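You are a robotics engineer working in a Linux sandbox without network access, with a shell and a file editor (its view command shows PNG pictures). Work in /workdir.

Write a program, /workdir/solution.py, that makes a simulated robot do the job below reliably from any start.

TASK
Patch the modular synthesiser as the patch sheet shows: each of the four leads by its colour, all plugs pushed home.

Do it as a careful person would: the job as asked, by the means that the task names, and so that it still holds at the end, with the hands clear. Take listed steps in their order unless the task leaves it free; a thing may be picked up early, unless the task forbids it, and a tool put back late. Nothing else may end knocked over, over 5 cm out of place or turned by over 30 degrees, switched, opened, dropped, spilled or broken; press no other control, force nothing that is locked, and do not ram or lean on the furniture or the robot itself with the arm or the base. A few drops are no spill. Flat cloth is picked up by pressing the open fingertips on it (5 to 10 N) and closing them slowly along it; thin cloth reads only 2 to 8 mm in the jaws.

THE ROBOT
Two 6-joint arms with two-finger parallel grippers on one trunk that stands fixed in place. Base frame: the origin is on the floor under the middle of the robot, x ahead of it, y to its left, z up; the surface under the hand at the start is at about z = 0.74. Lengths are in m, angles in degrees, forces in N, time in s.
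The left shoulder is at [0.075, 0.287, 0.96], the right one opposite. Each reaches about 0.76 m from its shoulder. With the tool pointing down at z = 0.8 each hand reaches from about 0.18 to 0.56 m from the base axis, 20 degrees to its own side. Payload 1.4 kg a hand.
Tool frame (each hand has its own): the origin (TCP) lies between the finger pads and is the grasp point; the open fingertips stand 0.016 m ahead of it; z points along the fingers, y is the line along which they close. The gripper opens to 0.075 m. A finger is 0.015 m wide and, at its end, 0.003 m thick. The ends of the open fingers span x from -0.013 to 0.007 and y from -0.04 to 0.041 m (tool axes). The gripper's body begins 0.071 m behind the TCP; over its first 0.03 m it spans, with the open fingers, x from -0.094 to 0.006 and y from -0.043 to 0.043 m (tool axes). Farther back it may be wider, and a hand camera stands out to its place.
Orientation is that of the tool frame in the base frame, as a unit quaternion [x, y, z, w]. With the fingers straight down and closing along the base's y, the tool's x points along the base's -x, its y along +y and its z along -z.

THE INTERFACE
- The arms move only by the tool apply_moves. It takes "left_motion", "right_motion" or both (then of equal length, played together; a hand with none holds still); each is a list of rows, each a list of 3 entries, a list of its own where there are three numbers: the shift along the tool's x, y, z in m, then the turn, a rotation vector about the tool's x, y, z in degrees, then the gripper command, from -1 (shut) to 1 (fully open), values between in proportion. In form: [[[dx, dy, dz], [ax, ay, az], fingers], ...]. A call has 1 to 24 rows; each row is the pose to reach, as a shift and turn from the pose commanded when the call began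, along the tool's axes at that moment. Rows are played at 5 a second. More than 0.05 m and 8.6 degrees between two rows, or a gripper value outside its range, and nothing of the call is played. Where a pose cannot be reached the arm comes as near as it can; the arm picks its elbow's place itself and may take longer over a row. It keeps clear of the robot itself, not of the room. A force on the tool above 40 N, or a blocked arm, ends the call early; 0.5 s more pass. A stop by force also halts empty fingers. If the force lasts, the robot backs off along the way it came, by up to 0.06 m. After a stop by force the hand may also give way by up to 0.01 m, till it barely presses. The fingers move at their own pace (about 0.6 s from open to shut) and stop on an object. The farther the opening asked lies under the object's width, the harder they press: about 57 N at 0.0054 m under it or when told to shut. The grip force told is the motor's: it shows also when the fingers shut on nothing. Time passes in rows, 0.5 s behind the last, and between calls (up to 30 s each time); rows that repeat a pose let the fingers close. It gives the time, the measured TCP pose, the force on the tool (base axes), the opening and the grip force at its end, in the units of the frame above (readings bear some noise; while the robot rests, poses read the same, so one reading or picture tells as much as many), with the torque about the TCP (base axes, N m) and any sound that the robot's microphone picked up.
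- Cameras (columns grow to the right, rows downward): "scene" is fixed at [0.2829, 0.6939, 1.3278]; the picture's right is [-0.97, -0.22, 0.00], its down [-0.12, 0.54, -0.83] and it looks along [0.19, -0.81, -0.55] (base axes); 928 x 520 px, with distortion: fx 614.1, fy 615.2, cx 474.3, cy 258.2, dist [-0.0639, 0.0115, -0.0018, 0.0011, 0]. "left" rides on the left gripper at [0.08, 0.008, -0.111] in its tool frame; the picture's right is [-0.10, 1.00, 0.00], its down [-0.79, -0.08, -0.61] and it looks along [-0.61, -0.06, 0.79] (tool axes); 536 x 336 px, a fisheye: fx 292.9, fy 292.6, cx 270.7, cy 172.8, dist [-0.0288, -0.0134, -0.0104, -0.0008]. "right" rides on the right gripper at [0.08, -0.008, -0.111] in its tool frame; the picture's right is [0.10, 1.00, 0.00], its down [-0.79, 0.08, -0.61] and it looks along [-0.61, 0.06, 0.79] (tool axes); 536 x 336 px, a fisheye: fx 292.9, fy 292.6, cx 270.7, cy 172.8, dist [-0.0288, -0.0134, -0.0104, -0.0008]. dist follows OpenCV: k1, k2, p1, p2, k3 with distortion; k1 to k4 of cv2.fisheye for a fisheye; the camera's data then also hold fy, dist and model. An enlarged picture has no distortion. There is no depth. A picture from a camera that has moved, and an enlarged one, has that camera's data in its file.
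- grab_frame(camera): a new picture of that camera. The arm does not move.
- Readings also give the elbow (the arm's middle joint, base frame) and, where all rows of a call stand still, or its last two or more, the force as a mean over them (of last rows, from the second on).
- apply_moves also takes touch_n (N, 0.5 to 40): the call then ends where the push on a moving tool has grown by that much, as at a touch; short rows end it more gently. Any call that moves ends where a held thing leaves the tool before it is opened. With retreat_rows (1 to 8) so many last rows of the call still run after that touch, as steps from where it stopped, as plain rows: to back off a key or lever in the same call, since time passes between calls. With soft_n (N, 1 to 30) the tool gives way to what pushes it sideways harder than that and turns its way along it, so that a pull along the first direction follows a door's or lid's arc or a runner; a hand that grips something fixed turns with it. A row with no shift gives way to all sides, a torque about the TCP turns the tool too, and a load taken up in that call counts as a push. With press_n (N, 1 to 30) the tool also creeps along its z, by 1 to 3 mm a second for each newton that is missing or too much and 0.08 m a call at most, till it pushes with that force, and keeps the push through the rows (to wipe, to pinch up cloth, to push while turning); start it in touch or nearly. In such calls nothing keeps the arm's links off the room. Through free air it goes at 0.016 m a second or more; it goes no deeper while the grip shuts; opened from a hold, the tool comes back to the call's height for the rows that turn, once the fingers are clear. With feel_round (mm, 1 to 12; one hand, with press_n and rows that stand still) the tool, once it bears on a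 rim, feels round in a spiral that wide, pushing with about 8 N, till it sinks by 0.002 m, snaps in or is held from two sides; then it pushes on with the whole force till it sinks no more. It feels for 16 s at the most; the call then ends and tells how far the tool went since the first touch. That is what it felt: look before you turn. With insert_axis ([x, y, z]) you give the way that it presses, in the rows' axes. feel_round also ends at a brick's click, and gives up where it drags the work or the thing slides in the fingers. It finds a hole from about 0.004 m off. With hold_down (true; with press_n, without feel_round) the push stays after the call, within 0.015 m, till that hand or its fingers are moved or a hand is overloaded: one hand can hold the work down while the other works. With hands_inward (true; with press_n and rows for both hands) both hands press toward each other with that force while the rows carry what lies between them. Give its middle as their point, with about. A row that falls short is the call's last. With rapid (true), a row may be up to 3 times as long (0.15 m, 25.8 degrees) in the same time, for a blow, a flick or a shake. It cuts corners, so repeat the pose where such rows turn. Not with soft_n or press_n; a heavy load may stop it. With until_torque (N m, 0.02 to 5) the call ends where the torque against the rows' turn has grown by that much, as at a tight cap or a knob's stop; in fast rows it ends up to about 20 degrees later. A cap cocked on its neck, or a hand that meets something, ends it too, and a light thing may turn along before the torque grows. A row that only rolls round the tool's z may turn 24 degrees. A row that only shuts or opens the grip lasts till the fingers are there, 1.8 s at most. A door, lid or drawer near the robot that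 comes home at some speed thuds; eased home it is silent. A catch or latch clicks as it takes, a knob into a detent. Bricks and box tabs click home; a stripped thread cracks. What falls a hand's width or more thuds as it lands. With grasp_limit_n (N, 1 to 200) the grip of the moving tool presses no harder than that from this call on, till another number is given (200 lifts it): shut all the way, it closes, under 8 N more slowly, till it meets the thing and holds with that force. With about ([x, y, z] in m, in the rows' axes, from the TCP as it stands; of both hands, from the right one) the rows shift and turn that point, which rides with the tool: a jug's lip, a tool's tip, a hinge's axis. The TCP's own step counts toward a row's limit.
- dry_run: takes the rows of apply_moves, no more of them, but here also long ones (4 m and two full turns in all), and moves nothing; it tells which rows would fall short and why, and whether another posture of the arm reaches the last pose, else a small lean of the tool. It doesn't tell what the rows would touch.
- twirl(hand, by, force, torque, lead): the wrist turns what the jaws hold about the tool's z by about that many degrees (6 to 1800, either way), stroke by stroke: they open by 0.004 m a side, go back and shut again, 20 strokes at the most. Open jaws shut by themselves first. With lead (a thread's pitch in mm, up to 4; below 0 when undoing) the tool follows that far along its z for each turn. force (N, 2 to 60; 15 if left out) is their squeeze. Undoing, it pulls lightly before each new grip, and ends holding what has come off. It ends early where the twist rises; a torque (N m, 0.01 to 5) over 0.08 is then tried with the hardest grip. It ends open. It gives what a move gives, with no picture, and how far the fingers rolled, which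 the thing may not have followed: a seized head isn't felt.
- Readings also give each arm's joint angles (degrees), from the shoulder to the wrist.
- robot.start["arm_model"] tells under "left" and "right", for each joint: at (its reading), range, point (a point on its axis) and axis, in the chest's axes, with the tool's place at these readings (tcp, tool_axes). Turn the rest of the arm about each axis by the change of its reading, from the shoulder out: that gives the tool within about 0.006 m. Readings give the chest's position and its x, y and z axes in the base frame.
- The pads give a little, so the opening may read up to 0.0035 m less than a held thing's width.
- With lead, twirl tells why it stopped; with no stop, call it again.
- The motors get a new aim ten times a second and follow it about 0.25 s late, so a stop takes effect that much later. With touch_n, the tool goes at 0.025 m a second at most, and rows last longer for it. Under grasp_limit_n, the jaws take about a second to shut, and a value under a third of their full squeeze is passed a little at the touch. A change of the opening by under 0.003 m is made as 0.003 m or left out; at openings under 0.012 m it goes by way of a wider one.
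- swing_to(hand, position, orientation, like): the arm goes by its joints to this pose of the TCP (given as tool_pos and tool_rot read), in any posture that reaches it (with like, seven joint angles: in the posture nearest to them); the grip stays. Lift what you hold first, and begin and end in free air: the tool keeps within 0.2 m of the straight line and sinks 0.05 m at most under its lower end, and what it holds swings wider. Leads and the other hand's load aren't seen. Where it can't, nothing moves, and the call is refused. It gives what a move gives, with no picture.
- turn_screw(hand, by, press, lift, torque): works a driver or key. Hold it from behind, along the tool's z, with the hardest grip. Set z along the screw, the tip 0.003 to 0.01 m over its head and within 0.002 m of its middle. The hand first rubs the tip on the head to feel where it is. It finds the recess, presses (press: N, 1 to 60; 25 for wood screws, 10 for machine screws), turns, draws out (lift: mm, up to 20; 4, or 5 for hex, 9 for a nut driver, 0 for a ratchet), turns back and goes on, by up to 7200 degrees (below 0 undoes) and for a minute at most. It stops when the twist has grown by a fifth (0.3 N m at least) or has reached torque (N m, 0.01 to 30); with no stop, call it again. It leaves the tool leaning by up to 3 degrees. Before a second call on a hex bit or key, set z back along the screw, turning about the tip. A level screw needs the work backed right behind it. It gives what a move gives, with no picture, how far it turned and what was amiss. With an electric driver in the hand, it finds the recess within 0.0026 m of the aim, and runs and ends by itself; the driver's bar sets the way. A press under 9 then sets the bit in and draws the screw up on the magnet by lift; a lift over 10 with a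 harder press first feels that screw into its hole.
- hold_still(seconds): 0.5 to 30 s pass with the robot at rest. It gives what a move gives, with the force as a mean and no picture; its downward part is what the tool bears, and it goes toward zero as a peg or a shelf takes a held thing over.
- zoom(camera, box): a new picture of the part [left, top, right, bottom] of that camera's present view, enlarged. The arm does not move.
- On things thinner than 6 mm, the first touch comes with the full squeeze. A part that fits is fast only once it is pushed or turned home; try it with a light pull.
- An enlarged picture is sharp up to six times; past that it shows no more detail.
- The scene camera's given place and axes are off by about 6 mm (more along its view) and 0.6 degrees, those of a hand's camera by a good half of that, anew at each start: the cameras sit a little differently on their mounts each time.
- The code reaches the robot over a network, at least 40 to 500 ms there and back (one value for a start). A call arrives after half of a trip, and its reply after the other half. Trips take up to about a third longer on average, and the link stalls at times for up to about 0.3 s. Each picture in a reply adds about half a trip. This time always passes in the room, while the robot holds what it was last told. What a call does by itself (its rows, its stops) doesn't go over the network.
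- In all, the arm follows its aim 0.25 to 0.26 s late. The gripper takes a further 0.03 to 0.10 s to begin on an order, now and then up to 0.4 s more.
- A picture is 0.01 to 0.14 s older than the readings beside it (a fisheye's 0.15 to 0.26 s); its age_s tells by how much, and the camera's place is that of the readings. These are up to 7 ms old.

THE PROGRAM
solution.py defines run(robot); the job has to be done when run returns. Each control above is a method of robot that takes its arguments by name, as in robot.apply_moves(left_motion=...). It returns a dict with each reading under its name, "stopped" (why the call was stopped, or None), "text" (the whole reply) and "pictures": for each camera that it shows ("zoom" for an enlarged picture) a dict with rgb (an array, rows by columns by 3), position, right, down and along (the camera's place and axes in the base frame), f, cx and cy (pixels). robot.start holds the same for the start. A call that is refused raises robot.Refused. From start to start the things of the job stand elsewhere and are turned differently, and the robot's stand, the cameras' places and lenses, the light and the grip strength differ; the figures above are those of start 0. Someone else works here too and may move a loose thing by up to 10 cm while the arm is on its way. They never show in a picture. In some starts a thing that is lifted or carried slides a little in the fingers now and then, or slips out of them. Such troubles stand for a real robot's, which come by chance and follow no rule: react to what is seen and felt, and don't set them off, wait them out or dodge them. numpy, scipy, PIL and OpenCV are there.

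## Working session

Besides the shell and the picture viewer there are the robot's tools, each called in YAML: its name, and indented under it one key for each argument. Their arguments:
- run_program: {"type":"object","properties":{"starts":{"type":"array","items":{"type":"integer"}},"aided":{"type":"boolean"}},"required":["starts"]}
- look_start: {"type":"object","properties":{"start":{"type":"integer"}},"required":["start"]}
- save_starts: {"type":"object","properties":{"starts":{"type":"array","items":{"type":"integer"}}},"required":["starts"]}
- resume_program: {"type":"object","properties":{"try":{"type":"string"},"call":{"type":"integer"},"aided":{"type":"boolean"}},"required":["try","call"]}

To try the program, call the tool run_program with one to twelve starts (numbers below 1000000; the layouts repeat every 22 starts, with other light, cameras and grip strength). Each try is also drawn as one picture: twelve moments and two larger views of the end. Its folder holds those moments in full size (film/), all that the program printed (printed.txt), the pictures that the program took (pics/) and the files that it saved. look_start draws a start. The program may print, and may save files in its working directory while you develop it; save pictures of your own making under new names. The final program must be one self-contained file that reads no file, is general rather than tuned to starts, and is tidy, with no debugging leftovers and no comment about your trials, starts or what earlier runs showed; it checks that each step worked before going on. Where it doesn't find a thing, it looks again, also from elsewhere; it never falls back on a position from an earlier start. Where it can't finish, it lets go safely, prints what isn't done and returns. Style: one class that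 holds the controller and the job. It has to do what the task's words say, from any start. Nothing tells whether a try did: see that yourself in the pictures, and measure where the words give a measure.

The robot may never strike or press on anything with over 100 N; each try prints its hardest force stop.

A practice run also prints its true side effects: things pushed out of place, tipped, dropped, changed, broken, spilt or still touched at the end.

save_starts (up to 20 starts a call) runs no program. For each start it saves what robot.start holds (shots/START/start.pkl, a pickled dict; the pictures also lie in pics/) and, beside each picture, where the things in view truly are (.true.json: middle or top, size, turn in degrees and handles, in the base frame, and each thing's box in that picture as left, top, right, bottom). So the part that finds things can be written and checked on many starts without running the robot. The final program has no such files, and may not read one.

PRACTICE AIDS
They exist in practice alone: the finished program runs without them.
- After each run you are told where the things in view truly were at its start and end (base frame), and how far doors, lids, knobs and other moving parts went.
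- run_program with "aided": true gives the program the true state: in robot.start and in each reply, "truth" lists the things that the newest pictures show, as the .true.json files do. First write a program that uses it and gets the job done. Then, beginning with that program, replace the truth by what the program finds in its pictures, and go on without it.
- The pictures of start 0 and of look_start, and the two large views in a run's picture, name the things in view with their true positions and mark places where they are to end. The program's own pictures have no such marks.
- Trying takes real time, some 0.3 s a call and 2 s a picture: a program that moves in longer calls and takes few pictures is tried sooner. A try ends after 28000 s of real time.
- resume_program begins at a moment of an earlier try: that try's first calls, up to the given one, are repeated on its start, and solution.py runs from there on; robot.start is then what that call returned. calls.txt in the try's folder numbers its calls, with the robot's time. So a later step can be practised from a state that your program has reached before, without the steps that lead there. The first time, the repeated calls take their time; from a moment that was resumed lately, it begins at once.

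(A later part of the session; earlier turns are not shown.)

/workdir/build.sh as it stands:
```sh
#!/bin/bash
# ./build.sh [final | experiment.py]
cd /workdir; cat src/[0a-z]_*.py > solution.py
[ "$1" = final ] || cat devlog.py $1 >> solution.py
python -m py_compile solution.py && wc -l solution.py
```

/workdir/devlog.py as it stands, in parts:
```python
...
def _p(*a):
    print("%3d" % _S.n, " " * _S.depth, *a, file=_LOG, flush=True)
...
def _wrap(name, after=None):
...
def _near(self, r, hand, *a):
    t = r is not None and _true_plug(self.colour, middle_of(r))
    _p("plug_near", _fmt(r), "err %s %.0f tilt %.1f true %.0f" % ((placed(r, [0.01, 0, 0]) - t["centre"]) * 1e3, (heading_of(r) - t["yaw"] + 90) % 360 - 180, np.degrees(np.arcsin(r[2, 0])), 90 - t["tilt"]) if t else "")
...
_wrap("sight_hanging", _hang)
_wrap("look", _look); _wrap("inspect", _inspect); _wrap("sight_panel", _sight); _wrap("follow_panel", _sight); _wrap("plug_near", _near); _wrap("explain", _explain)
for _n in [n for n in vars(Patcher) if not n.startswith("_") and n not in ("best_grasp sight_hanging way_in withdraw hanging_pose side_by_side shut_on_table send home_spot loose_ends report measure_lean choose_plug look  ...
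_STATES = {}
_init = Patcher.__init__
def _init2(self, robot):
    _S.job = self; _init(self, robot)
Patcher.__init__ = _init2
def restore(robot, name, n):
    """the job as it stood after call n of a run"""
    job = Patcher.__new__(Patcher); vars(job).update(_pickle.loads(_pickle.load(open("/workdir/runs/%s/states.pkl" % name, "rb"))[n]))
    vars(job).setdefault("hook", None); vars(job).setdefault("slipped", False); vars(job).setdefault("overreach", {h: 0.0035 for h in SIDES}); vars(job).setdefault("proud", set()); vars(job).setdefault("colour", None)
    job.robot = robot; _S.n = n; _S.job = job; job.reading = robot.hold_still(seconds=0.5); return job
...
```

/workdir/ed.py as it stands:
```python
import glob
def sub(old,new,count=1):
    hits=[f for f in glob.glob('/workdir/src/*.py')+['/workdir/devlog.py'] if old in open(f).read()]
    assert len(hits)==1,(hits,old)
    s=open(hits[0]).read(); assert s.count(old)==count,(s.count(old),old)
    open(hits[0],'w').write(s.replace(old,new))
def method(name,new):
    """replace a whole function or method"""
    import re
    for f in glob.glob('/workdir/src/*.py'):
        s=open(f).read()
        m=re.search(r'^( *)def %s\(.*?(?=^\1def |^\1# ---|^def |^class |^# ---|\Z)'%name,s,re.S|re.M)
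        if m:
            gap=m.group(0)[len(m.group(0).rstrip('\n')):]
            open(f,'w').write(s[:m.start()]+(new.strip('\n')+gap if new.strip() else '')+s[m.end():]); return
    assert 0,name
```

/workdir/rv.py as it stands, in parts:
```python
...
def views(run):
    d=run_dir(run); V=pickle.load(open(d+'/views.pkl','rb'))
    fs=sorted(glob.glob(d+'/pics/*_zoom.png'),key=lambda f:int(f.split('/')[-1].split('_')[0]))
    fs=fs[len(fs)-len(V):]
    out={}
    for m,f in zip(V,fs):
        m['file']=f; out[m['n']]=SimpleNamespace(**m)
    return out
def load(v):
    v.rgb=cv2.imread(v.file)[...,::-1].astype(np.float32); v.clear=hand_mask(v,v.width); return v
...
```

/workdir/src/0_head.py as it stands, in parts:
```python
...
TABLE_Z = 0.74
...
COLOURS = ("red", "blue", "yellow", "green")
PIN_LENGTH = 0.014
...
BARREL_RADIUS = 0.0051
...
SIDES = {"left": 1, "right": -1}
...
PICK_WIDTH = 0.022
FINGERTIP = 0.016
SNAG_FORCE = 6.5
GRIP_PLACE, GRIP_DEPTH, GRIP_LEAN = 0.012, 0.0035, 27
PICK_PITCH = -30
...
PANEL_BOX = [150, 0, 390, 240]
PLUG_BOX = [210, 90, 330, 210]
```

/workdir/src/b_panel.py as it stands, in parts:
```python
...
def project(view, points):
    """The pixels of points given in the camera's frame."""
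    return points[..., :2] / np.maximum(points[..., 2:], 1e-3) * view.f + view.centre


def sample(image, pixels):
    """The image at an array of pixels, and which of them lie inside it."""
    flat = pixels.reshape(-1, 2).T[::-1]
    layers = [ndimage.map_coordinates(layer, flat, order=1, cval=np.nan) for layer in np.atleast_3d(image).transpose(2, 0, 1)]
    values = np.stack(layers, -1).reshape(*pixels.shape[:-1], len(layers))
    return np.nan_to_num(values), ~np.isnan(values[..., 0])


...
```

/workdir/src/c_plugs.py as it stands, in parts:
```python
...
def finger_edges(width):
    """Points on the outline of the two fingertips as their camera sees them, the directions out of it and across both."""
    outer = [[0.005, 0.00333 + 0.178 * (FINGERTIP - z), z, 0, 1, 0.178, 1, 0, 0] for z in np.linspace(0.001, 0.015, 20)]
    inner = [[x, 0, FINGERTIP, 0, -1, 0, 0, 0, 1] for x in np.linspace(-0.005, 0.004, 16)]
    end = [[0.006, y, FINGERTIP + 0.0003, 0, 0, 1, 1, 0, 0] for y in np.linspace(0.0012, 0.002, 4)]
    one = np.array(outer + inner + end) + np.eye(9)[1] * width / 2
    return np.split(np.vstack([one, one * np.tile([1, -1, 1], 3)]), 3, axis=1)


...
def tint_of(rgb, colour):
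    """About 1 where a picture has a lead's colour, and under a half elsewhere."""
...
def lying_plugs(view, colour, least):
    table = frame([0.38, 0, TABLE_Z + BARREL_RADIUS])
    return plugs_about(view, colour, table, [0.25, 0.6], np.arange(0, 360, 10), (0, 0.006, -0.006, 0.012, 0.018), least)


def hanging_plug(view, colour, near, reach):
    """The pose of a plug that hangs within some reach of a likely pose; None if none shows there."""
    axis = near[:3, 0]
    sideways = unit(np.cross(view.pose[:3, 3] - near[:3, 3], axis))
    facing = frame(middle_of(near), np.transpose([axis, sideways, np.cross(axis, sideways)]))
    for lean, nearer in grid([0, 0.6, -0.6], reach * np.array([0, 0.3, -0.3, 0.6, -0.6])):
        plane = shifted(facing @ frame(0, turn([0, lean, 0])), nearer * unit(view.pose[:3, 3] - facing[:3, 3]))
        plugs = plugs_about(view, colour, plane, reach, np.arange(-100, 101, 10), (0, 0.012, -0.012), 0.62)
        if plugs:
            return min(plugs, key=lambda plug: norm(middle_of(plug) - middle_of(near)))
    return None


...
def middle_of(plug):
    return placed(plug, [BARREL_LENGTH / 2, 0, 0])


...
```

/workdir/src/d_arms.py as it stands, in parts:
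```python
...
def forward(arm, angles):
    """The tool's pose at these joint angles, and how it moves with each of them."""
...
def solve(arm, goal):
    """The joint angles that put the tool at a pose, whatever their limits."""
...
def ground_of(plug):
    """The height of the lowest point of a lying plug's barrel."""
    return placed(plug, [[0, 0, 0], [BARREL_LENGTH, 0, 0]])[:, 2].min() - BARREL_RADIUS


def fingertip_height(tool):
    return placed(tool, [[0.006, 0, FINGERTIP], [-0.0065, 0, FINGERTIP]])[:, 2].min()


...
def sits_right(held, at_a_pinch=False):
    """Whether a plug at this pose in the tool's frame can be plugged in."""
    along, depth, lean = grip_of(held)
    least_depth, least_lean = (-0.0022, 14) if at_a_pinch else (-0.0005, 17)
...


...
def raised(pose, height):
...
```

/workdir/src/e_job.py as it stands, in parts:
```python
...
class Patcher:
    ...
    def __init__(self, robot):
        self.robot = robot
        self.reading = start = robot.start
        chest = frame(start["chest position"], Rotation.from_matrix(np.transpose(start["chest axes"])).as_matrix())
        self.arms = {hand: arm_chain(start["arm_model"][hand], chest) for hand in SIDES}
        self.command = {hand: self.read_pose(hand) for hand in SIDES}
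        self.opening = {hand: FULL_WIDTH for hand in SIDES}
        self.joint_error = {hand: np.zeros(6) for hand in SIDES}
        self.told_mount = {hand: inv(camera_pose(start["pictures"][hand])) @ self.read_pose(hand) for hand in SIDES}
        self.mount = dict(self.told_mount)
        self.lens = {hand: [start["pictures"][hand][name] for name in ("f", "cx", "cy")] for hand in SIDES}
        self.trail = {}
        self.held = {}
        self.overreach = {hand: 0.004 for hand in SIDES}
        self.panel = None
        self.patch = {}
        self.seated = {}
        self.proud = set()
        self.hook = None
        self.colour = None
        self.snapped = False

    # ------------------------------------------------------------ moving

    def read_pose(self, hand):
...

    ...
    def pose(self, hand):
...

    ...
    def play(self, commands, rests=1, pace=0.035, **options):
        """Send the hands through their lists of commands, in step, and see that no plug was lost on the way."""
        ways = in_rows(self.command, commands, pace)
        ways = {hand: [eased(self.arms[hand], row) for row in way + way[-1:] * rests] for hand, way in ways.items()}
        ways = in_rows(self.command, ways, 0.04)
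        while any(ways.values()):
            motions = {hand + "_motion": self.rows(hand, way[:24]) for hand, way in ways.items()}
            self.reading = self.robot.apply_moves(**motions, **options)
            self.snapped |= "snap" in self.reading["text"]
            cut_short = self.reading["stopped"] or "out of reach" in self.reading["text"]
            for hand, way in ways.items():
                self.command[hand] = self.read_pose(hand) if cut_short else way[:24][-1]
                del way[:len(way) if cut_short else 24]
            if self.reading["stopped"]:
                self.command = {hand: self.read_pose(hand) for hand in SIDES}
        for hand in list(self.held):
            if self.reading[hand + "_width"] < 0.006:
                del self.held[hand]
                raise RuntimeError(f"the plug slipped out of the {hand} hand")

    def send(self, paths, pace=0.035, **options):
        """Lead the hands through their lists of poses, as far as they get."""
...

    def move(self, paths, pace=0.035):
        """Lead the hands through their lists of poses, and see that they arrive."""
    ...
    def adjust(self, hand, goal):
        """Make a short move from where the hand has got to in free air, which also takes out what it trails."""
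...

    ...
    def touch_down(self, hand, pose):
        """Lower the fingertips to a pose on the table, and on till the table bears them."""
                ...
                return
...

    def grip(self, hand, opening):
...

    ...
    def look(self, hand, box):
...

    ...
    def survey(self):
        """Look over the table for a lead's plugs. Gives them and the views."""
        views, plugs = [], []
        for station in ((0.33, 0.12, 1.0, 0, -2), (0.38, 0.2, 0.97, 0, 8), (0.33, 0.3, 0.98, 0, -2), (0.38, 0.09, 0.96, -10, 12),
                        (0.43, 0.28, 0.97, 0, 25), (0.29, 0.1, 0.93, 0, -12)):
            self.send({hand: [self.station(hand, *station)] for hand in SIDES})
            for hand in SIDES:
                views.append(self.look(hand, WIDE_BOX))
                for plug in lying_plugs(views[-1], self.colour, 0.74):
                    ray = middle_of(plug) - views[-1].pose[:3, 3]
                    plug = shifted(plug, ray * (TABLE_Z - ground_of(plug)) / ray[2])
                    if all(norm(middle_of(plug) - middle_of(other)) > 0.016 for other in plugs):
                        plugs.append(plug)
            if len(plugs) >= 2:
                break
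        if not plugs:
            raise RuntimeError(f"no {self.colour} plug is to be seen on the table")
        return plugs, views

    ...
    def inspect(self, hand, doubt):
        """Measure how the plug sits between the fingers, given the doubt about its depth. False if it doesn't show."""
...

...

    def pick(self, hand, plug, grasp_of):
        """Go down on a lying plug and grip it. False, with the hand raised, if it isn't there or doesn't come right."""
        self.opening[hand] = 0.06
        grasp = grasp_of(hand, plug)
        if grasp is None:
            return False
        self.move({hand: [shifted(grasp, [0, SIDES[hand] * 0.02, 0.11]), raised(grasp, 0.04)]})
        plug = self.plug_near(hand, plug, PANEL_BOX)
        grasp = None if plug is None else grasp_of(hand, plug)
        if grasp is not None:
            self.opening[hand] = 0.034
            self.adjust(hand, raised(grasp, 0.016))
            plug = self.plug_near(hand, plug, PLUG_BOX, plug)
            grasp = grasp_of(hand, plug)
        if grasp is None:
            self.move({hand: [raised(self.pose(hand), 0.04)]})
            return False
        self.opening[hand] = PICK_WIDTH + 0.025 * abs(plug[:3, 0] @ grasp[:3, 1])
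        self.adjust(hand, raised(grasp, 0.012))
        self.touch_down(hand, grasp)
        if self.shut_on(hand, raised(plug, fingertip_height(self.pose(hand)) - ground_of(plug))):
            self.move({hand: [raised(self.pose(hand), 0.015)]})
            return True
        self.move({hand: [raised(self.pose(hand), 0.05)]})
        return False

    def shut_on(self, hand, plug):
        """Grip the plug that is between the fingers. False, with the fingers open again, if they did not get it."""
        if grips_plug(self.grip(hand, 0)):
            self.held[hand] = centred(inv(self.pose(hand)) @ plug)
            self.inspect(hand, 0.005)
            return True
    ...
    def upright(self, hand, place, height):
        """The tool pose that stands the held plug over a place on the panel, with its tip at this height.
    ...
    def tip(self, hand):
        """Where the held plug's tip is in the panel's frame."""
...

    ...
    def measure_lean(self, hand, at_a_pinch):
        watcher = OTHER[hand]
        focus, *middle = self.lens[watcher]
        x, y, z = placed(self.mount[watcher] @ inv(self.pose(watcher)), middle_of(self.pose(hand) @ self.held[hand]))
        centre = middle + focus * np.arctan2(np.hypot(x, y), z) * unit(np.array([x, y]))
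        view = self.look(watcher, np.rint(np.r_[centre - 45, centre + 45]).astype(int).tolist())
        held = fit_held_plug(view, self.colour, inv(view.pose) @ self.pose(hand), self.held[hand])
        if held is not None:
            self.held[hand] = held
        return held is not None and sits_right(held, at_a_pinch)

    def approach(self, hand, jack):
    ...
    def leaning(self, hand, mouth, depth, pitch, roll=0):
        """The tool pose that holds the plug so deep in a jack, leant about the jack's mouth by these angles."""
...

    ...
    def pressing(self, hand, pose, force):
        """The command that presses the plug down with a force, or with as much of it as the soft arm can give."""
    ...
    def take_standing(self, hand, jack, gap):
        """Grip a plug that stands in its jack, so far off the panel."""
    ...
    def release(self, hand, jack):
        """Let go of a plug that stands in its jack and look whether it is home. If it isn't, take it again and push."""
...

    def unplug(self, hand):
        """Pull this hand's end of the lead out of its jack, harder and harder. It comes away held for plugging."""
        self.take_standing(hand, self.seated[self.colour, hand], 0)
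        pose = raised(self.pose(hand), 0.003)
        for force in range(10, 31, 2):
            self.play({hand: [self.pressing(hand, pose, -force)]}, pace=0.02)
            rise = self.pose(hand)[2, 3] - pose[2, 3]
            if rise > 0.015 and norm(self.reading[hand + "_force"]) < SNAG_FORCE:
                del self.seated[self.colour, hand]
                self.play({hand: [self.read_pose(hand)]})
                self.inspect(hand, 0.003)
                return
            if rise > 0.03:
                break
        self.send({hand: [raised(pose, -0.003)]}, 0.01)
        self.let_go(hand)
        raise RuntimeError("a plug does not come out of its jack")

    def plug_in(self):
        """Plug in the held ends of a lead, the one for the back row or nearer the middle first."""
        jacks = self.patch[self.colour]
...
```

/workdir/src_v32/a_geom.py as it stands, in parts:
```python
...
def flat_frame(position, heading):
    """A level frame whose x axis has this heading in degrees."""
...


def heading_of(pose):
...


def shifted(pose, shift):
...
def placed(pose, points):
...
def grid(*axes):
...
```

```bash
cd /workdir && cat > /tmp/p.py <<'EOF'
from ed import *
method('unplug','''
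    def unplug(self, hand):
        """Pull this hand's end of the lead out of its jack, harder and harder and rocking it. It comes away held for plugging."""
        jack = self.seated[self.colour, hand]
        self.take_standing(hand, jack, 0)
        mouth, self.popped = self.tip(hand) * [1, 1, 0], False
        for force, lean in [*product((10, 12, 14, 16, 18), [0]), *product((20, 24, 28), (3, 6, 0, -3, -6, 0))]:
            self.play({hand: [self.pressing(hand, self.leaning(hand, mouth, 0.011, lean), -force)]}, pace=0.02)
            if self.popped or self.tip(hand)[2] > 0.015:
                break
        if not self.popped and norm(self.reading[hand + "_force"]) > SNAG_FORCE:
            self.send({hand: [self.leaning(hand, mouth, 0.012, 0)]}, 0.01)
        self.play({hand: [self.read_pose(hand)]})
        if not self.popped and self.tip(hand)[2] < 0:
            self.release(hand, jack)
            raise RuntimeError("a plug does not come out of its jack")
        del self.seated[self.colour, hand]
        self.move({hand: [raised(self.pose(hand), 0.025)]}, 0.015)
        self.inspect(hand, 0.003)
''')
sub('''            self.snapped |= "snap" in self.reading["text"]
''','''            self.snapped |= "snap" in self.reading["text"]
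            self.popped |= "pop" in self.reading["text"]
''')
sub('''        self.snapped = False

    # ---''','''        self.snapped = False
        self.popped = False

    # ---''')
sub('''        return held is not None and sits_right(held, at_a_pinch)
''','''        return held is not None and sits_right(held, at_a_pinch) and (at_a_pinch or self.within_easy_reach(hand))

    def within_easy_reach(self, hand):
        """Whether the hand gets the plug that it holds into its jack with the elbow still well bent."""
        goal = self.upright(hand, self.patch[self.colour][hand], -PIN_LENGTH)
        angles = solve(self.arms[hand], goal)
        return norm(forward(self.arms[hand], angles)[0] - goal) < 1e-3 and angles[2] > 0.65
''')
sub('''vars(job).setdefault("hook", None);''','''vars(job).setdefault("hook", None); vars(job).setdefault("popped", False);''')
sub('''"best_grasp sight_hanging''','''"within_easy_reach best_grasp sight_hanging''')
EOF
PYTHONPATH=. python /tmp/p.py; ./build.sh; python tc.py 036_start237 "no hand got" 1; grep -n "no hand got\|> pick_up\|> pick \|< pick\|INJECT\|> survey\|< survey" runs/036_start237*/trace.txt | cut -c1-200 | tail -40
```

```text
1799 solution.py
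520 ! pick_up RuntimeError('no hand got hold of a yellow plug')
660:469     < pick False
661:469     > survey
663:472     < survey [[<[ 276.1 -326.8  745.1] h-32>,<[ 278.  -312.6  745.1] h-20>],[_,_]]
665:474     > pick right <[ 278.  -312.6  745.1] h-20> carrying_grasp
677:486     < pick False
678:486     > survey
680:489     < survey [[<[ 275.5 -326.2  745.1] h-32>,<[ 278.  -312.2  745.1] h-20>],[_,_]]
682:491     > pick right <[ 275.5 -326.2  745.1] h-32> carrying_grasp
694:503     < pick False
695:503     > survey
697:506     < survey [[<[ 276.6 -325.   745.1] h-32>,<[ 278.8 -311.5  745.1] h-20>],[_,_]]
699:508     > pick right <[ 278.8 -311.5  745.1] h-20> carrying_grasp
711:520     < pick False
712:520    ! pick_up RuntimeError('no hand got hold of a yellow plug')
713:520   ! take_lead RuntimeError('no hand got hold of a yellow plug')
718:522    > pick_up 1
722:525     > survey
724:528     < survey [[<[ 275.  -327.4  745.1] h-32>,<[ 277.7 -313.6  745.1] h-20>],[_,_]]
726:530     > pick right <[ 277.7 -313.6  745.1] h-20> carrying_grasp
738:542     < pick False
739:542     > survey
741:545     < survey [[<[ 275.2 -326.6  745.1] h-31>,<[ 278.2 -312.1  745.1] h-19>],[_,_]]
743:547     > pick right <[ 275.2 -326.6  745.1] h-31> carrying_grasp
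755:559     < pick False
756:559     > survey
758:562     < survey [[<[ 275.6 -326.   745.1] h-32>,<[ 278.6 -311.8  745.1] h-20>],[_,_]]
760:564     > pick right <[ 278.6 -311.8  745.1] h-20> carrying_grasp
772:576     < pick True
845:632     INJECT panel panel [-32.5  14.9   0. ]
965:691    > pick_up 0
969:694     > survey
976:712     < survey [[<[209.5  55.6 745.1] h-3>,<[210.6 103.  745.1] h-3>],[_,_,_,_]]
978:714     > pick left <[209.5  55.6 745.1] h-3> best_grasp
991:727     < pick True
999:731       INJECT drop left hoist
1011:735    > pick_up 1
1015:738     > survey
1017:741     < survey [[<[237.4  57.2 745.1] h-4>,<[237.  100.9 745.1] h-3>],[_,_]]
1019:743     > pick left <[237.  100.9 745.1] h-3> carrying_grasp
1031:755     < pick True
```

```bash
cd /workdir && python tc.py 036_start237 440 60 | cut -c1-150; python rv.py 036_start237 3 400 476-483
```

```text
441 4 l [396.4 185.1 976.8] [3.7 12.1 -4.2] F[0.7 0.1 0.3] w74.7 g0 r [389.6 -207.8 971] [-2.3 8.9 0.3] F[-0.9 -0.7 0.2] w50.3 g0 
444 5 l [351 290.6 982.1] [3.6 3.1 -2.2] F[0.7 0.9 -0.6] w74.7 g0 r [337.2 -307.9 979.7] [-2.3 -0.8 -0.4] F[-0.6 0.2 0.1] w50.3 g0 
447 8 l [393.3 70.3 969.1] [-6.2 15.7 -5.2] F[0.6 0.1 -0.2] w74.7 g0 r [392.2 -95 960.8] [7.5 13.4 0.6] F[-1.5 -0.5 -0.9] w50.3 g0 
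450 7 l [448.5 268.7 981.6] [4.4 29.8 -4.5] F[0.2 0.2 0.1] w74.7 g0 r [438.3 -291 970.5] [-2.1 26 -0.2] F[1 0.8 1.3] w50.3 g0 
453 8 l [304.6 81.3 932.9] [2.9 -8.7 -4] F[-0.5 0.6 0.8] w74.7 g0 r [301.3 -102.7 930.4] [-2 -10.4 0.4] F[-2.2 -2.3 -0.2] w50.3 g0 
455 < survey [[<[276.8 -326 745.1] h-31>],[_,_,_,_]]
456 6 l [327.3 226.2 972.6] [3.4 1.3 -3] F[0.5 0 0.8] w74.7 g0 
457 > pick right <[276.8 -326 745.1] h-31> best_grasp
459 12 r [298.1 -346.8 796.1] [-33.5 -28.5 -0.1] F[0.1 -0.1 0.7] w60.3 g0 
460 plug_near <[276.9 -326.6 745.4] h-33> err [-8.7 6 0.4] 2 tilt 0.4 true 0
462 5 r [297.7 -344.1 768.1] [-34.2 -28.7 0.4] F[-0.5 -0.4 -0.2] w34.4 g0 
463 plug_near <[277 -327.5 748.6] h-33> err [-8.6 5.1 3.4] 2 tilt -1.0 true 0
465 2 r [298.7 -345.5 766.9] [-34.6 -28.6 0.3] F[-0.2 0.6 0.8] w22.2 g0 
466 3 r [299.7 -342.8 763.1] [-35.2 -29.7 0.9] F[0.7 -0.8 5.1] w22.2 g0 
466 > shut_on right <[277 -327.5 756.1] h-33>
467 4 r [298.6 -343.5 763.7] [-35 -29.9 0.7] F[0.8 0.4 5] w0.0 g37 
468 2 r [298.2 -342.4 765.3] [-35 -30.2 1] F[1.1 0.7 0.5] w21.8 g0 
468 < shut_on False
469 3 r [298.6 -344.1 813.5] [-35.3 -30.2 0.6] F[1.4 -0.2 -0.4] w21.8 g0 
469 < pick False
469 > survey
470 10 l [342.1 101.8 1004.5] [3.3 1.4 -4.4] F[-2 1.3 -0.8] w74.7 g0 r [340.3 -123.9 999.4] [-2.2 -0.8 0.9] F[-1.8 0.2 -0.6] w21.8 g0 
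472 < survey [[<[276.1 -326.8 745.1] h-32>,<[278 -312.6 745.1] h-20>],[_,_]]
473 5 l [327.9 226.7 972.7] [3.4 1.3 -3] F[1.5 -0.2 0.6] w74.7 g0 
474 > pick right <[278 -312.6 745.1] h-20> carrying_grasp
476 12 r [299.2 -327.5 797.8] [-22.2 1.9 0.4] F[-0.4 0.3 -0.1] w59.9 g0 
477 plug_near <[279.2 -313.9 746.9] h-19> err [-7.4 5.7 1.8] 2 tilt -0.9 true 0
479 5 r [297.5 -324 771.5] [-21.4 0.9 0.1] F[-0.5 -0.7 0.2] w34.0 g0 
480 plug_near <[278.5 -313.8 747.7] h-19> err [-8.1 5.9 2.3] 2 tilt -2.5 true 0
482 2 r [298.1 -324.3 769.3] [-21.2 1.3 0.1] F[-0.5 -0.8 0.6] w21.8 g0 
483 4 r [296.4 -327 763.3] [-20.7 1 -0.4] F[-0.9 0.1 14.6] w22.2 g0 
483 > shut_on right <[278.5 -313.8 754.8] h-19>
484 4 r [297.2 -325.7 763.5] [-20.6 1.1 0.5] F[-0.3 0 12] w0.0 g39 
485 2 r [297.9 -326 765.7] [-20.6 1 0.5] F[-0.6 0.1 0.6] w21.8 g0 
485 < shut_on False
486 3 r [294.1 -326.7 816.9] [-20.7 0.9 0.4] F[2.4 -0.4 -1.1] w21.8 g0 
486 < pick False
486 > survey
487 9 l [343.1 102.5 1004.9] [3.4 1.5 -4.5] F[-0.4 1.3 -0.7] w74.7 g0 r [342 -124.3 999.5] [-2.3 -0.7 0.6] F[-2.9 -1.8 -1.4] w21.8 g0 
489 < survey [[<[275.5 -326.2 745.1] h-32>,<[278 -312.2 745.1] h-20>],[_,_]]
490 5 l [329.2 226.6 972.7] [3.5 1.3 -2.8] F[0.3 -0.5 0.6] w74.7 g0 
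491 > pick right <[275.5 -326.2 745.1] h-32> carrying_grasp
493 12 r [293.9 -342.6 797.9] [-34.3 1.8 0.4] F[0.3 -0.3 -0.6] w59.9 g0 
494 plug_near <[277.3 -327.3 746.8] h-33> err [-7.3 5.2 1.7] 2 tilt -0.6 true 0
496 5 r [295 -342.5 770.9] [-34.6 1.1 0.4] F[-0.6 0.8 0.2] w34.0 g0 
497 plug_near <[276.9 -327.7 747.4] h-33> err [-7.7 4.9 2] 2 tilt -2.0 true 0
499 2 r [294.5 -341.8 768.7] [-34.9 1.2 0.5] F[-0.2 0.6 0] w21.8 g0 
500 4 r [296.6 -339.5 763.2] [-34.9 0.9 1.5] F[-1.2 0.2 12.7] w21.8 g0 
500 > shut_on right <[276.9 -327.7 754.4] h-33>
501 4 r [295.3 -341.9 763.8] [-34.9 0.9 0.4] F[-0.6 0.4 11] w0.0 g41 
502 2 r [295.3 -341.8 765.3] [-35 0.8 0.7] F[0.6 -0.1 2.3] w21.8 g0 
502 < shut_on False
503 3 r [295.1 -342.3 816.2] [-35.2 1 0.8] F[-1.6 0.8 0.2] w21.8 g0 
503 < pick False
503 > survey
504 10 l [343 102.5 1003.8] [3.4 1.6 -4.5] F[0.4 0.2 1.3] w74.7 g0 r [342 -126.5 1000] [-2.3 -0.6 0.4] F[-0.8 -1.8 0] w21.8 g0 
506 < survey [[<[276.6 -325 745.1] h-32>,<[278.8 -311.5 745.1] h-20>],[_,_]]
507 5 l [327.4 227.4 972.6] [3.5 1.4 -2.9] F[0.1 -0.2 0.8] w74.7 g0 
508 > pick right <[278.8 -311.5 745.1] h-20> carrying_grasp
510 12 r [297.1 -326 796.5] [-22.1 1.5 0.1] F[2.5 -1.2 -1] w59.9 g0 
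[477, 480]
```

View /workdir/view/m.png

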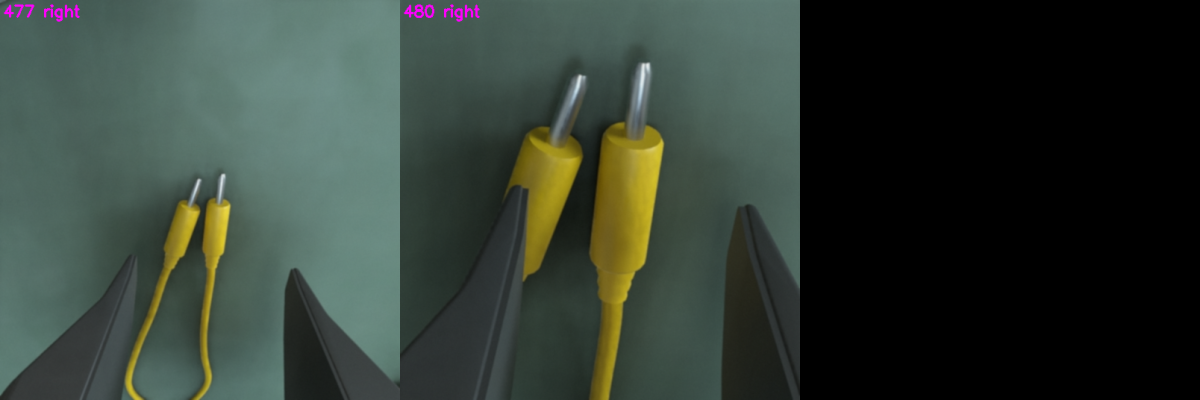

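```bash
cd /workdir && grep -n "INJECT" runs/036_start237*/trace.txt | cut -c1-100; cat > t53.py <<'EOF'
exec(open('rv.py').read().split("if __name__")[0])
V=views('036_start237')
for n in [n for n in V if 438<=n<=472]:
    v=load(V[n])
    if v.hand!='right': continue
    print(n,[ [(np.round(middle_of(p)[:2]*1e3).tolist(),round(heading_of(p))) for p in lying_plugs(v,'yellow',l)] for l in (0.74,0.5)])
EOF
python t53.py; python rv.py 036_start237 4 400 440 443 446 449
```

```text
176:139      INJECT drop left tether2
581:410     INJECT panel panel2 [-34.7  48.1   0. ]
845:632     INJECT panel panel [-32.5  14.9   0. ]
999:731       INJECT drop left hoist
440 [[([288.0, -335.0], -31), ([290.0, -318.0], -20)], [([288.0, -335.0], -31), ([290.0, -318.0], -20)]]
443 [[], []]
446 [[([288.0, -335.0], -32), ([290.0, -321.0], -20)], [([288.0, -335.0], -32), ([290.0, -321.0], -20)]]
449 [[], []]
452 [[], []]
455 [[([289.0, -318.0], -20)], [([288.0, -336.0], -31), ([289.0, -318.0], -20)]]
460 [[([288.0, -334.0], -33), ([289.0, -320.0], -19)], [([288.0, -334.0], -33), ([289.0, -320.0], -19)]]
463 [[([288.0, -335.0], -33)], [([288.0, -335.0], -33)]]
472 [[([287.0, -334.0], -32), ([290.0, -317.0], -20)], [([287.0, -334.0], -32), ([290.0, -317.0], -20)]]
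[440, 443, 446, 449]
```

View /workdir/view/m.png

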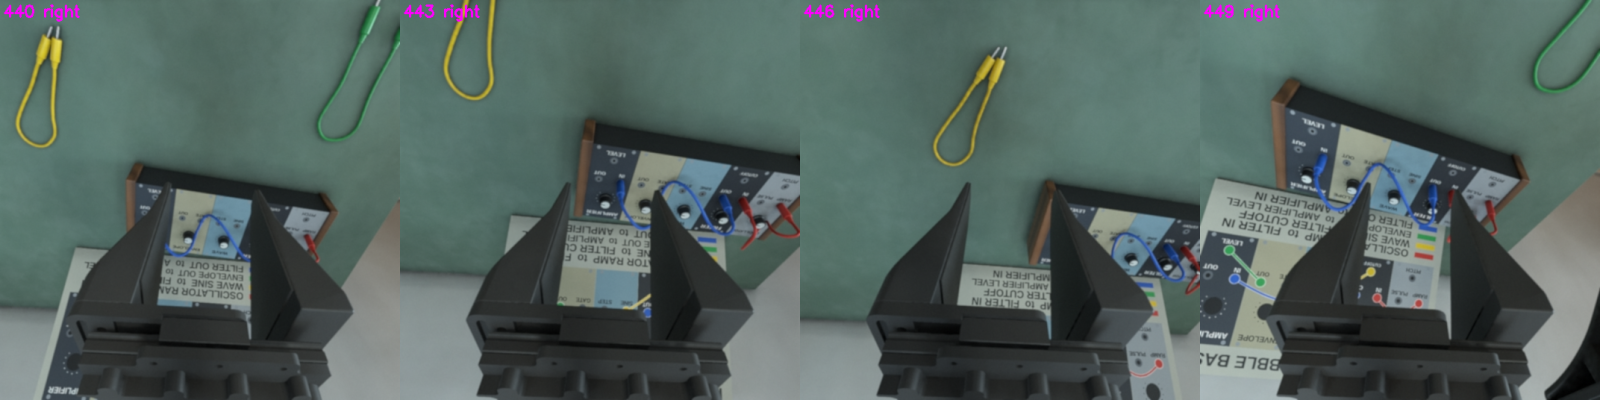

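```bash
cd /workdir && python - <<'EOF'
import re,glob,numpy as np
ok=[];bad=[]
for f in sorted(glob.glob('runs/03[0-9]*/trace.txt')):
    L=open(f).read().split('\n'); inpick=False; z=None
    for l in L:
        if '> pick ' in l: inpick=True; z=None
        m=re.search(r'> shut_on \w+ <\[ *[\d.]+ +-?[\d.]+ +([\d.]+)',l)
        if inpick and m: z=float(m.group(1))-745.1
        if '< pick' in l:
            inpick=False
            if z is not None: (ok if 'True' in l else bad).append(round(z,1))
print(len(ok),np.percentile(ok,[0,5,25,50,75,95,100]),sorted(ok)[-8:]); print(sorted(bad))
EOF
```

```text
131 [-1.1  -0.1   1.2   2.3   3.4   5.35  8.4 ] [5.3, 5.4, 5.5, 5.6, 5.6, 8.1, 8.3, 8.4]
[-1.1, -0.9, -0.8, -0.4, -0.4, -0.1, -0.1, -0.1, -0.1, 0.2, 0.4, 0.4, 0.4, 0.5, 0.5, 0.6, 0.6, 0.7, 0.9, 0.9, 0.9, 0.9, 1.0, 1.0, 1.1, 1.2, 1.2, 1.3, 1.4, 1.6, 1.6, 1.6, 1.6, 1.7, 1.7, 1.7, 1.8, 1.8, 1.9, 1.9, 2.0, 2.0, 2.1, 2.2, 2.2, 2.2, 2.2, 2.4, 2.4, 2.5, 2.5, 2.8, 2.8, 2.9, 3.1, 3.2, 3.3, 3.3, 3.4, 3.6, 3.7, 3.8, 3.9, 4.2, 4.4, 4.5, 4.5, 5.5, 5.6, 7.2, 8.1, 8.3, 8.4, 8.5, 9.3, 9.3, 9.4, 9.6, 9.7, 10.0, 10.8, 11.0, 12.3]
```

```bash
cd /workdir && cat > /tmp/p.py <<'EOF'
from ed import *
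method('plug_near','')
sub('''def hanging_plug(view, colour, near, reach):''','''def plug_near(view, colour, plug, otherwise=None):
    """The pose that a fresh view gives for a lying plug."""
    plugs = [other for other in lying_plugs(view, colour, 0.62) if norm(middle_of(other) - middle_of(plug)) < 0.035]
    return min(plugs, key=lambda other: norm(middle_of(other) - middle_of(plug)), default=otherwise)


def room_beside(view, plug):
    """How far to the right and left of a lying plug's axis a finger should go down, so as to miss the plugs beside it."""
    tint = np.max([tint_of(view.rgb, colour) for colour in COLOURS], 0)
    distances = np.arange(0.0065, 0.0205, 0.0005)
    strips = np.array([[grid(np.linspace(0.006, 0.02, 8), side * (distance + np.array([0, 0.002, 0.004])), [0])
                        for distance in distances] for side in (-1, 1)])
    taken = (sample(tint, project(view, placed(inv(view.pose) @ plug, strips)))[0] > 0.5).mean((2, 3)) > 0.8
    edges = np.where(taken, distances, 1).min(1)
    return np.clip((BARREL_RADIUS + edges - FINGER_THICKNESS) / 2, 0.006, PICK_WIDTH / 2)


def hanging_plug(view, colour, near, reach):''')
sub('''FINGERTIP = 0.016
''','''FINGERTIP = 0.016
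FINGER_THICKNESS = 0.00333
''')
sub('''0.00333 + 0.178''','''FINGER_THICKNESS + 0.178''')
method('pick','''
    def pick(self, hand, plug, grasp_of):
        """Go down on a lying plug and grip it. False, with the hand raised, if it isn't there or doesn't come right."""
        self.opening[hand] = 0.06
        grasp = grasp_of(hand, plug)
        if grasp is None:
            return False
        self.move({hand: [shifted(grasp, [0, SIDES[hand] * 0.02, 0.11]), raised(grasp, 0.04)]})
        view = self.look(hand, PANEL_BOX)
        plug = plug_near(view, self.colour, plug)
        grasp = None if plug is None else grasp_of(hand, plug)
        if grasp is not None:
            right, left = room_beside(view, plug)
            self.opening[hand] = 0.034
            self.adjust(hand, raised(grasp, 0.016))
            plug = plug_near(self.look(hand, PLUG_BOX), self.colour, plug, plug)
            grasp = grasp_of(hand, plug)
        if grasp is not None:
            grasp = shifted(grasp, (left - right) / 2 * plug[:3, 1])
            self.opening[hand] = left + right + 0.025 * abs(plug[:3, 0] @ grasp[:3, 1])
            self.adjust(hand, raised(grasp, 0.012))
            self.touch_down(hand, grasp)
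            lack = fingertip_height(self.pose(hand)) - ground_of(plug)
            if lack > 0.008:
                self.grip(hand, 0.05)  # A finger stands on something, and rolls it aside.
            elif self.shut_on(hand, raised(plug, lack)):
                self.move({hand: [raised(self.pose(hand), 0.015)]})
                return True
        self.move({hand: [raised(self.pose(hand), 0.05)]})
        return False
''')
sub('''                for plug in lying_plugs(views[-1], self.colour, 0.74):
                    ray = middle_of(plug) - views[-1].pose[:3, 3]
                    plug = shifted(plug, ray * (TABLE_Z - ground_of(plug)) / ray[2])
                    if all(norm(middle_of(plug) - middle_of(other)) > 0.016 for other in plugs):
                        plugs.append(plug)
''','''                seen = [grounded(plug, views[-1]) for plug in lying_plugs(views[-1], self.colour, 0.74)]
                plugs += [plug for plug in seen if all(norm(middle_of(plug) - middle_of(other)) > 0.016 for other in plugs)]
''')
sub('''def fingertip_height(tool):''','''def grounded(plug, view):
    """A lying plug's pose, slid along a view's line of sight till it rests on the table."""
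    ray = middle_of(plug) - view.pose[:3, 3]
    return shifted(plug, ray * (TABLE_Z - ground_of(plug)) / ray[2])


def fingertip_height(tool):''')
sub(''' _wrap("plug_near", _near);''','')
sub('''_STATES = {}
''','''_STATES = {}
_pn, _rb = plug_near, room_beside
def plug_near(view, colour, *a):
    r = _pn(view, colour, *a); _near(_S.job, r, None); return r
def room_beside(*a):
    r = _rb(*a); _p("room", r * 1e3); return r
''')
EOF
PYTHONPATH=. python /tmp/p.py; ./build.sh; cat > t54.py <<'EOF'
exec(open('rv.py').read().split("if __name__")[0])
import re,os
for d in sorted(glob.glob('runs/03[56]*')):
    run=os.path.basename(d); V=views(run); L=open(d+'/trace.txt').read().split('\n'); first=False; out=[]
    for l in L:
        if '> pick ' in l: first=True
        m=re.match(r' *(\d+) +plug_near <\[ *([\d.]+) +(-?[\d.]+) +([\d.]+) *\] h(-?\d+)',l)
        if m and first:
            first=False; v=load(V[int(m.group(1))]); p=flat_frame(np.array([float(m.group(i)) for i in (2,3,4)])/1e3,float(m.group(5)))
            p=plug_near(v,v.colour,p); r=room_beside(v,p)
            if r.min()<0.0109: out.append((int(m.group(1)),v.colour,np.round(r*1e3,1).tolist()))
    print(run,out)
EOF
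python t54.py
```

```text
1824 solution.py
035_start220 []
035_start222 []
035_start223 []
035_start225 []
035_start226 []
035_start228 []
035_start229 []
035_start230 []
036_start231 [(923, 'green', [11.0, 10.4])]
036_start232 []
036_start234 []
036_start235 []
036_start236 []
036_start237 [(460, 'yellow', [11.0, 6.0]), (477, 'yellow', [6.0, 11.0]), (494, 'yellow', [11.0, 6.4]), (511, 'yellow', [6.0, 11.0]), (533, 'yellow', [6.0, 11.0]), (550, 'yellow', [11.0, 6.6]), (567, 'yellow', [6.0, 11.0])]
```

```bash
cd /workdir && grep -n "INJECT\|Trouble\| ! " runs/036_start231*/trace.txt | cut -c1-140; python tc.py 036_start231 713 60 | cut -c1-150
```

```text
128:118     INJECT drop right gauge
133:122     ! play RuntimeError('the plug slipped out of the right hand')
134:122    ! gauge RuntimeError('the plug slipped out of the right hand')
135:122   ! plug_in RuntimeError('the plug slipped out of the right hand')
502:412      INJECT drop right catch
506:414       ! play RuntimeError('the plug slipped out of the right hand')
507:414      ! close_in RuntimeError('the plug slipped out of the right hand')
508:414     ! catch RuntimeError('the plug slipped out of the right hand')
509:414    ! take_end RuntimeError('the plug slipped out of the right hand')
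510:414   ! take_lead RuntimeError('the plug slipped out of the right hand')
899:690     INJECT drop left tether
903:692      ! play RuntimeError('the plug slipped out of the left hand')
904:692     ! approach RuntimeError('the plug slipped out of the left hand')
905:692    ! seat RuntimeError('the plug slipped out of the left hand')
906:692   ! plug_in RuntimeError('the plug slipped out of the left hand')
949:721     ! hoist RuntimeError('the lead is caught under the synthesiser')
950:721    ! take_end RuntimeError('the lead is caught under the synthesiser')
951:721   ! take_lead RuntimeError('the lead is caught under the synthesiser')
1435:1061     INJECT panel panel2 [-18.1 -40.9   0. ]
713 3 r [438.1 13.1 986.3] [3.6 37.3 5.6] F[0.8 -0.7 0.6] w9.5 g55
714 3 r [418 13.8 999.8] [2.2 31.2 4.2] F[-3.3 -4.1 -1.8] w9.5 g55
715 3 r [398 12.7 1015.1] [0.7 25 2.2] F[1.4 1.6 1.5] w9.5 g55
716 3 r [379.6 12.9 1029.3] [-1.5 20.4 2.2] F[-4.1 -3.6 -3.9] w9.5 g55
717 3 r [416.5 16.2 998.1] [2.2 30.6 4] F[2.8 4 1.9] w9.5 g55
717 < draw False
717 > lay_down
718 9 r [363.4 -43.6 870] [18.9 -0.6 0.7] F[-1.6 -1.6 -0.4] w9.5 g55
719 7 r [363.2 -42.7 769.7] [18.9 -0.7 0.7] F[-0.2 0.4 -0.6] w9.5 g55
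720 2 r [363 -43 769.1] [18.9 -0.8 0.9] F[0.6 0.6 0.4] w21.5 g0
721 8 r [363.7 -44.2 883.5] [18.9 -1.4 0.7] F[-0.1 -0.4 -0.3] w21.5 g0
721 ! hoist RuntimeError('the lead is caught under the synthesiser')
721 ! take_end RuntimeError('the lead is caught under the synthesiser')
721 ! take_lead RuntimeError('the lead is caught under the synthesiser')
721 > back_off
722 8 l [308.2 401 972.4] [0.2 -3.1 0.7] F[-0.7 -0.1 0.4] w75.0 g0
723 17 r [310 -397.9 968.7] [-1.2 -3 1.5] F[0.3 0.5 -0.2] w21.5 g0
723 > take_lead 2
723 > pick_up 2
723 > find_panel
724 10 l [390.2 120.5 1001.3] [-9.9 24.6 0.9] F[-2.8 1.8 -1.9] w75.0 g0 r [387.9 -120 996.3] [9.1 23.9 1.1] F[-0.3 0 -0.3] w21.5 g0
726 < find_panel [[_,<[-98.4 -98.6 397.4] h64>],[_,<[64.5 -100.4 382.4] h126>]]
726 > survey
727 6 l [330.4 120.9 1000.6] [-0.1 -0.1 0.3] F[-1 0.7 -0.8] w75.0 g0 r [329.3 -118.2 1000.1] [-0.6 -1.3 1.4] F[-0.9 0.4 -0.5] w21.5 g0
729 < survey [[<[314.6 21.6 745.1] h49>,<[354.7 -44.6 745.1] h-0>],[_,_]]
730 5 r [311 -246 969.1] [-1.3 -3.9 0.9] F[0.9 0.4 0.8] w74.7 g0
731 > pick left <[314.6 21.6 745.1] h49> carrying_grasp
733 11 l [326.2 31.6 798.6] [49.2 0.7 0.2] F[0.2 -0.3 0.4] w60.0 g0
734 plug_near <[315 19.2 746.5] h48> err [-1.3 -1.3 1.6] 0 tilt 0.9 true 0
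736 5 l [324.6 31.8 771.8] [48.5 1.1 0.8] F[-1.4 1.9 0.4] w34.0 g0
737 plug_near <[314.3 19 747] h48> err [-1.9 -1.6 1.8] -0 tilt -1.3 true 0
739 2 l [323.5 29.8 767.4] [47.8 0.8 0.7] F[-1.1 0.7 0.6] w22.0 g0
740 3 l [325 28.7 755.5] [47.8 0.7 0.5] F[-0.2 1 3.1] w22.0 g1
740 > shut_on left <[314.3 19 746.8] h48>
741 4 l [324.5 29.4 755.2] [47.4 0.6 0.9] F[-1.5 1 1.7] w9.2 g55
742 inspect True grip [13.2 -0.2 -6.3] axis -1.2 0.2
742 < shut_on True
743 2 l [321.9 32.3 768.4] [47.5 0.6 1.5] F[0.7 0.1 -1.4] w9.2 g55
743 < pick True
743 > take_end right
743 > hoist left
743 > unhook left
743 > draw left [<[370.7 93.4 790] h170>]
744 2 l [326.7 38.8 772.1] [41.6 0.6 1.5] F[-0.2 0 -0.9] w9.2 g55
745 2 l [332.5 46.5 775.7] [35.2 0.5 1.2] F[-0.8 0.3 0.1] w9.2 g55
746 2 l [338.1 54.6 776] [28.7 0.4 1.2] F[-1.2 -0.3 1.2] w9.0 g55
747 2 l [343.7 60.8 779.8] [22.5 0.4 1] F[-0.9 0.7 0.9] w9.0 g55
748 2 l [349.1 68.7 782.1] [16 0.3 1] F[0.8 -1.6 -0.5] w9.0 g55
749 2 l [353.6 74.5 784.1] [9.4 -0 1.2] F[-1.8 0.4 -0.1] w9.0 g55
750 2 l [360 81.3 787.1] [3.1 0.1 1] F[-0.6 -1.4 0] w9.0 g55
751 2 l [365.1 88.5 789.4] [-3.1 0.2 0.9] F[-0.7 0.9 -0.1] w9.0 g54
752 2 l [371.3 95.2 790.5] [-9.5 0 1] F[-1 1.2 -0.2] w9.0 g55
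752 < draw True
752 > pinch_case right
753 9 r [416.6 -165.1 883.1] [-4.1 47.2 1.9] F[-0.6 -0.7 1] w35.7 g0
754 S
755 8 r [442.7 -170.8 769.6] [-3.7 46.9 1] F[-0.7 0.5 0.1] w35.7 g0
756 4 r [455.3 -170.4 767.6] [-3.6 46 1.2] F[-2 -0.5 0.2] w35.7 g0
757 4 r [455 -171.4 767.6] [-3.5 46 1] F[-4.4 0.8 2.2] w14.0 g55
758 7 r [455.7 -171.5 771.3] [-2.9 38.1 1.5] F[1.7 2 -11.2] w14.0 g55
```

```bash
cd /workdir && python - <<'EOF'
import re,glob,numpy as np
for f in sorted(glob.glob('runs/03[3-9]*/trace.txt')):
    L=open(f).read().split('\n'); cur=None; mx=[]; fl=[]
    for l in L:
        if '> draw ' in l: cur=[]; hand=l.split('> draw ')[1][0]
        elif '< draw ' in l and cur is not None:
            if 'False' in l: fl.append((l.split()[0],cur[-6:]))
            else: mx.append(max([c[1] for c in cur]+[0]))
            cur=None
        elif cur is not None:
            m=re.search(r' [lr] \[ *([-\d.]+) +([-\d.]+) +([-\d.]+) *\].*F\[([^\]]*)\]',l)
            if m: cur.append((round(float(m.group(3))),round(float(np.linalg.norm(np.array(m.group(4).split(),float))),1)))
    print(f.split('/')[1],mx,fl)
EOF
```

```text
033_start129 [] []
034_start129 [] []
035_start220 [3.2, 3.5, 2.5, 3.1] []
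035_start222 [4.3, 3.0, 3.0, 2.9] []
035_start223 [3.6, 5.4, 2.0, 3.6] []
035_start225 [2.5, 2.3, 2.8, 3.9, 2.6, 1.4] []
035_start226 [1.7, 1.6, 2.0, 2.9, 4.4, 1.8, 2.6] [('200', [(816, 2.6), (839, 2.2), (865, 2.1), (895, 0.4), (924, 6.6), (877, 2.5)])]
035_start228 [3.2, 1.9, 3.9, 3.4] []
035_start229 [3.3, 5.2, 3.4, 4.5] []
035_start230 [4.8, 5.7, 4.3, 1.2, 2.0] []
036_start231 [6.0, 4.2, 1.9, 2.4, 2.6, 2.4, 3.5, 2.4, 3.9, 1.9, 3.2, 2.9, 3.1, 1.6] [('717', [(972, 4.3), (986, 1.2), (1000, 5.6), (1015, 2.6), (1029, 6.7), (998, 5.2)])]
036_start232 [2.2, 2.1, 2.5, 5.6, 2.9, 2.2, 1.5, 2.4, 1.6, 5.0] []
036_start234 [] []
036_start235 [5.0, 5.1, 3.9, 2.3, 2.7, 3.7, 1.5] [('582', [(882, 0.5), (907, 0.4), (935, 1.4), (958, 6.9), (905, 2.0)])]
036_start236 [3.6, 1.7, 1.9, 2.4, 2.6, 3.6, 4.5, 4.0, 1.4, 4.2] []
036_start237 [4.0, 2.5, 1.7, 1.8, 1.1, 2.4, 3.4] [('276', [(791, 1.5), (813, 3.9), (838, 4.8), (863, 6.0), (887, 6.9), (851, 0.9)])]
```

```bash
cd /workdir && python tc.py 036_start237 268 34 | cut -c1-130; python tc.py 036_start235 575 12 | cut -c1-130
```

```text
268 inspect True grip [14.1 0.3 -5.1] axis -13.3 0.1
268 < shut_on True
269 2 r [393.2 -129 770.1] [-23.8 12.6 1.3] F[-0.5 0.7 -1.1] w9.2 g52
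269 < pick True
269 > take_end left
269 > hoist right
270 2 l [330.3 257.3 971.1] [3.5 1.6 -2.7] F[0.2 -0.2 0.7] w75.1 g0
270 > draw right [<[380 -124 1030] h-180>]
271 3 r [395.5 -129.8 791.3] [-22.1 14 1.5] F[0.4 0.5 -1.4] w9.2 g52
272 3 r [394 -131.5 813.4] [-20.1 14.1 0.7] F[1.1 -2.3 -3] w9.2 g52
273 3 r [392 -132.1 837.5] [-17.8 14.8 0.7] F[0.5 0.5 -4.7] w9.2 g52
274 3 r [391 -131.8 863.2] [-15.5 15.4 0.7] F[3.9 1.6 -4.2] w9.2 g52
275 3 r [389.1 -132.5 887.3] [-13.4 15.5 0.2] F[1.2 -1.6 -6.6] w9.2 g52
276 3 r [392.7 -128.9 850.8] [-17.4 15.6 1.5] F[0.1 -0.2 0.9] w9.2 g52
276 < draw False
276 > unhook right
276 > draw right [<[328 -175.2 790] h-170>]
277 3 r [382 -138.1 839.6] [-12 12.9 0.5] F[-0.6 -0.1 -0.7] w9.2 g52
278 3 r [371 -148.8 827.7] [-7 10.1 -0.1] F[-0.4 0 0.4] w9.2 g52
279 3 r [360.5 -158.8 816] [-1.8 7.1 -0.2] F[-0.4 0.2 0.4] w9.2 g52
280 3 r [349.9 -169.1 803.9] [3 4.4 0] F[0.3 0.7 1.5] w9.2 g52
281 3 r [336.9 -177.7 791.7] [8.1 1.2 0] F[0.7 -0.1 0.9] w9.2 g52
281 < draw True
281 > pinch_case left
282 9 l [421.8 73.5 904] [4.8 50.9 -11.5] F[0.8 0.3 1.2] w35.9 g0
283 S
284 8 l [452.9 71.2 791.2] [4.5 51.1 -10.9] F[-1 0.2 0.4] w35.9 g0
285 4 l [463.9 70.9 783.9] [2.9 50.3 -9.5] F[-1.4 1.1 -0.2] w35.9 g0
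286 4 l [463.8 71 783.8] [3.4 50.1 -9.7] F[-3 1.8 1] w14.1 g52
287 7 l [466.3 71.2 788.8] [1.6 42.7 -8.7] F[-1.1 -1.3 -9] w14.1 g52
288 3 l [466.8 71.3 789.8] [1.7 42.4 -8.8] F[0.2 -0.7 -10.3] w14.1 g52
289 3 l [467.3 71.4 790.5] [1.6 42.4 -8.6] F[0.6 -0.7 -11.4] w14.1 g52
290 3 l [467.8 71.4 791.6] [1.6 42.4 -8.6] F[0 -1.1 -12.7] w14.1 g52
291 3 l [468.4 71.4 792.1] [1.6 42.6 -8.6] F[-0.8 -1.1 -13.1] w14.1 g52
575 3 l [496.7 -101.3 863.9] [-27.7 57.7 4.5] F[0 -0.8 0.3] w9.6 g60
576 18 r [304.5 -395.7 969.3] [2.3 -4.1 2.1] F[-1.4 1.1 0.7] w22.1 g0
576 > take_lead 1
576 > take_end right
576 > hoist left
577 2 r [305.3 -374.9 967.8] [2.3 -4.5 1.9] F[1.6 -0.6 0] w74.9 g0
577 > draw left [<[380 -106.6 1030] h-180>]
578 3 l [479.7 -97.5 882.2] [-23 51.4 2.7] F[0 -0.5 -0.2] w9.6 g60
579 3 l [461.9 -97 906.7] [-18.6 45.8 1.3] F[-0.3 0.2 0] w9.6 g60
580 3 l [444.4 -96.6 935] [-14.6 40.5 0.5] F[-0.3 1.2 -0.6] w9.6 g60
581 3 l [427.2 -95.7 957.5] [-11.5 34.7 0.6] F[-3.9 5.3 -2.1] w9.6 g60
582 3 l [460.4 -99.2 905.2] [-18.8 45.5 1.3] F[0.4 -1.8 0.8] w9.6 g60
```

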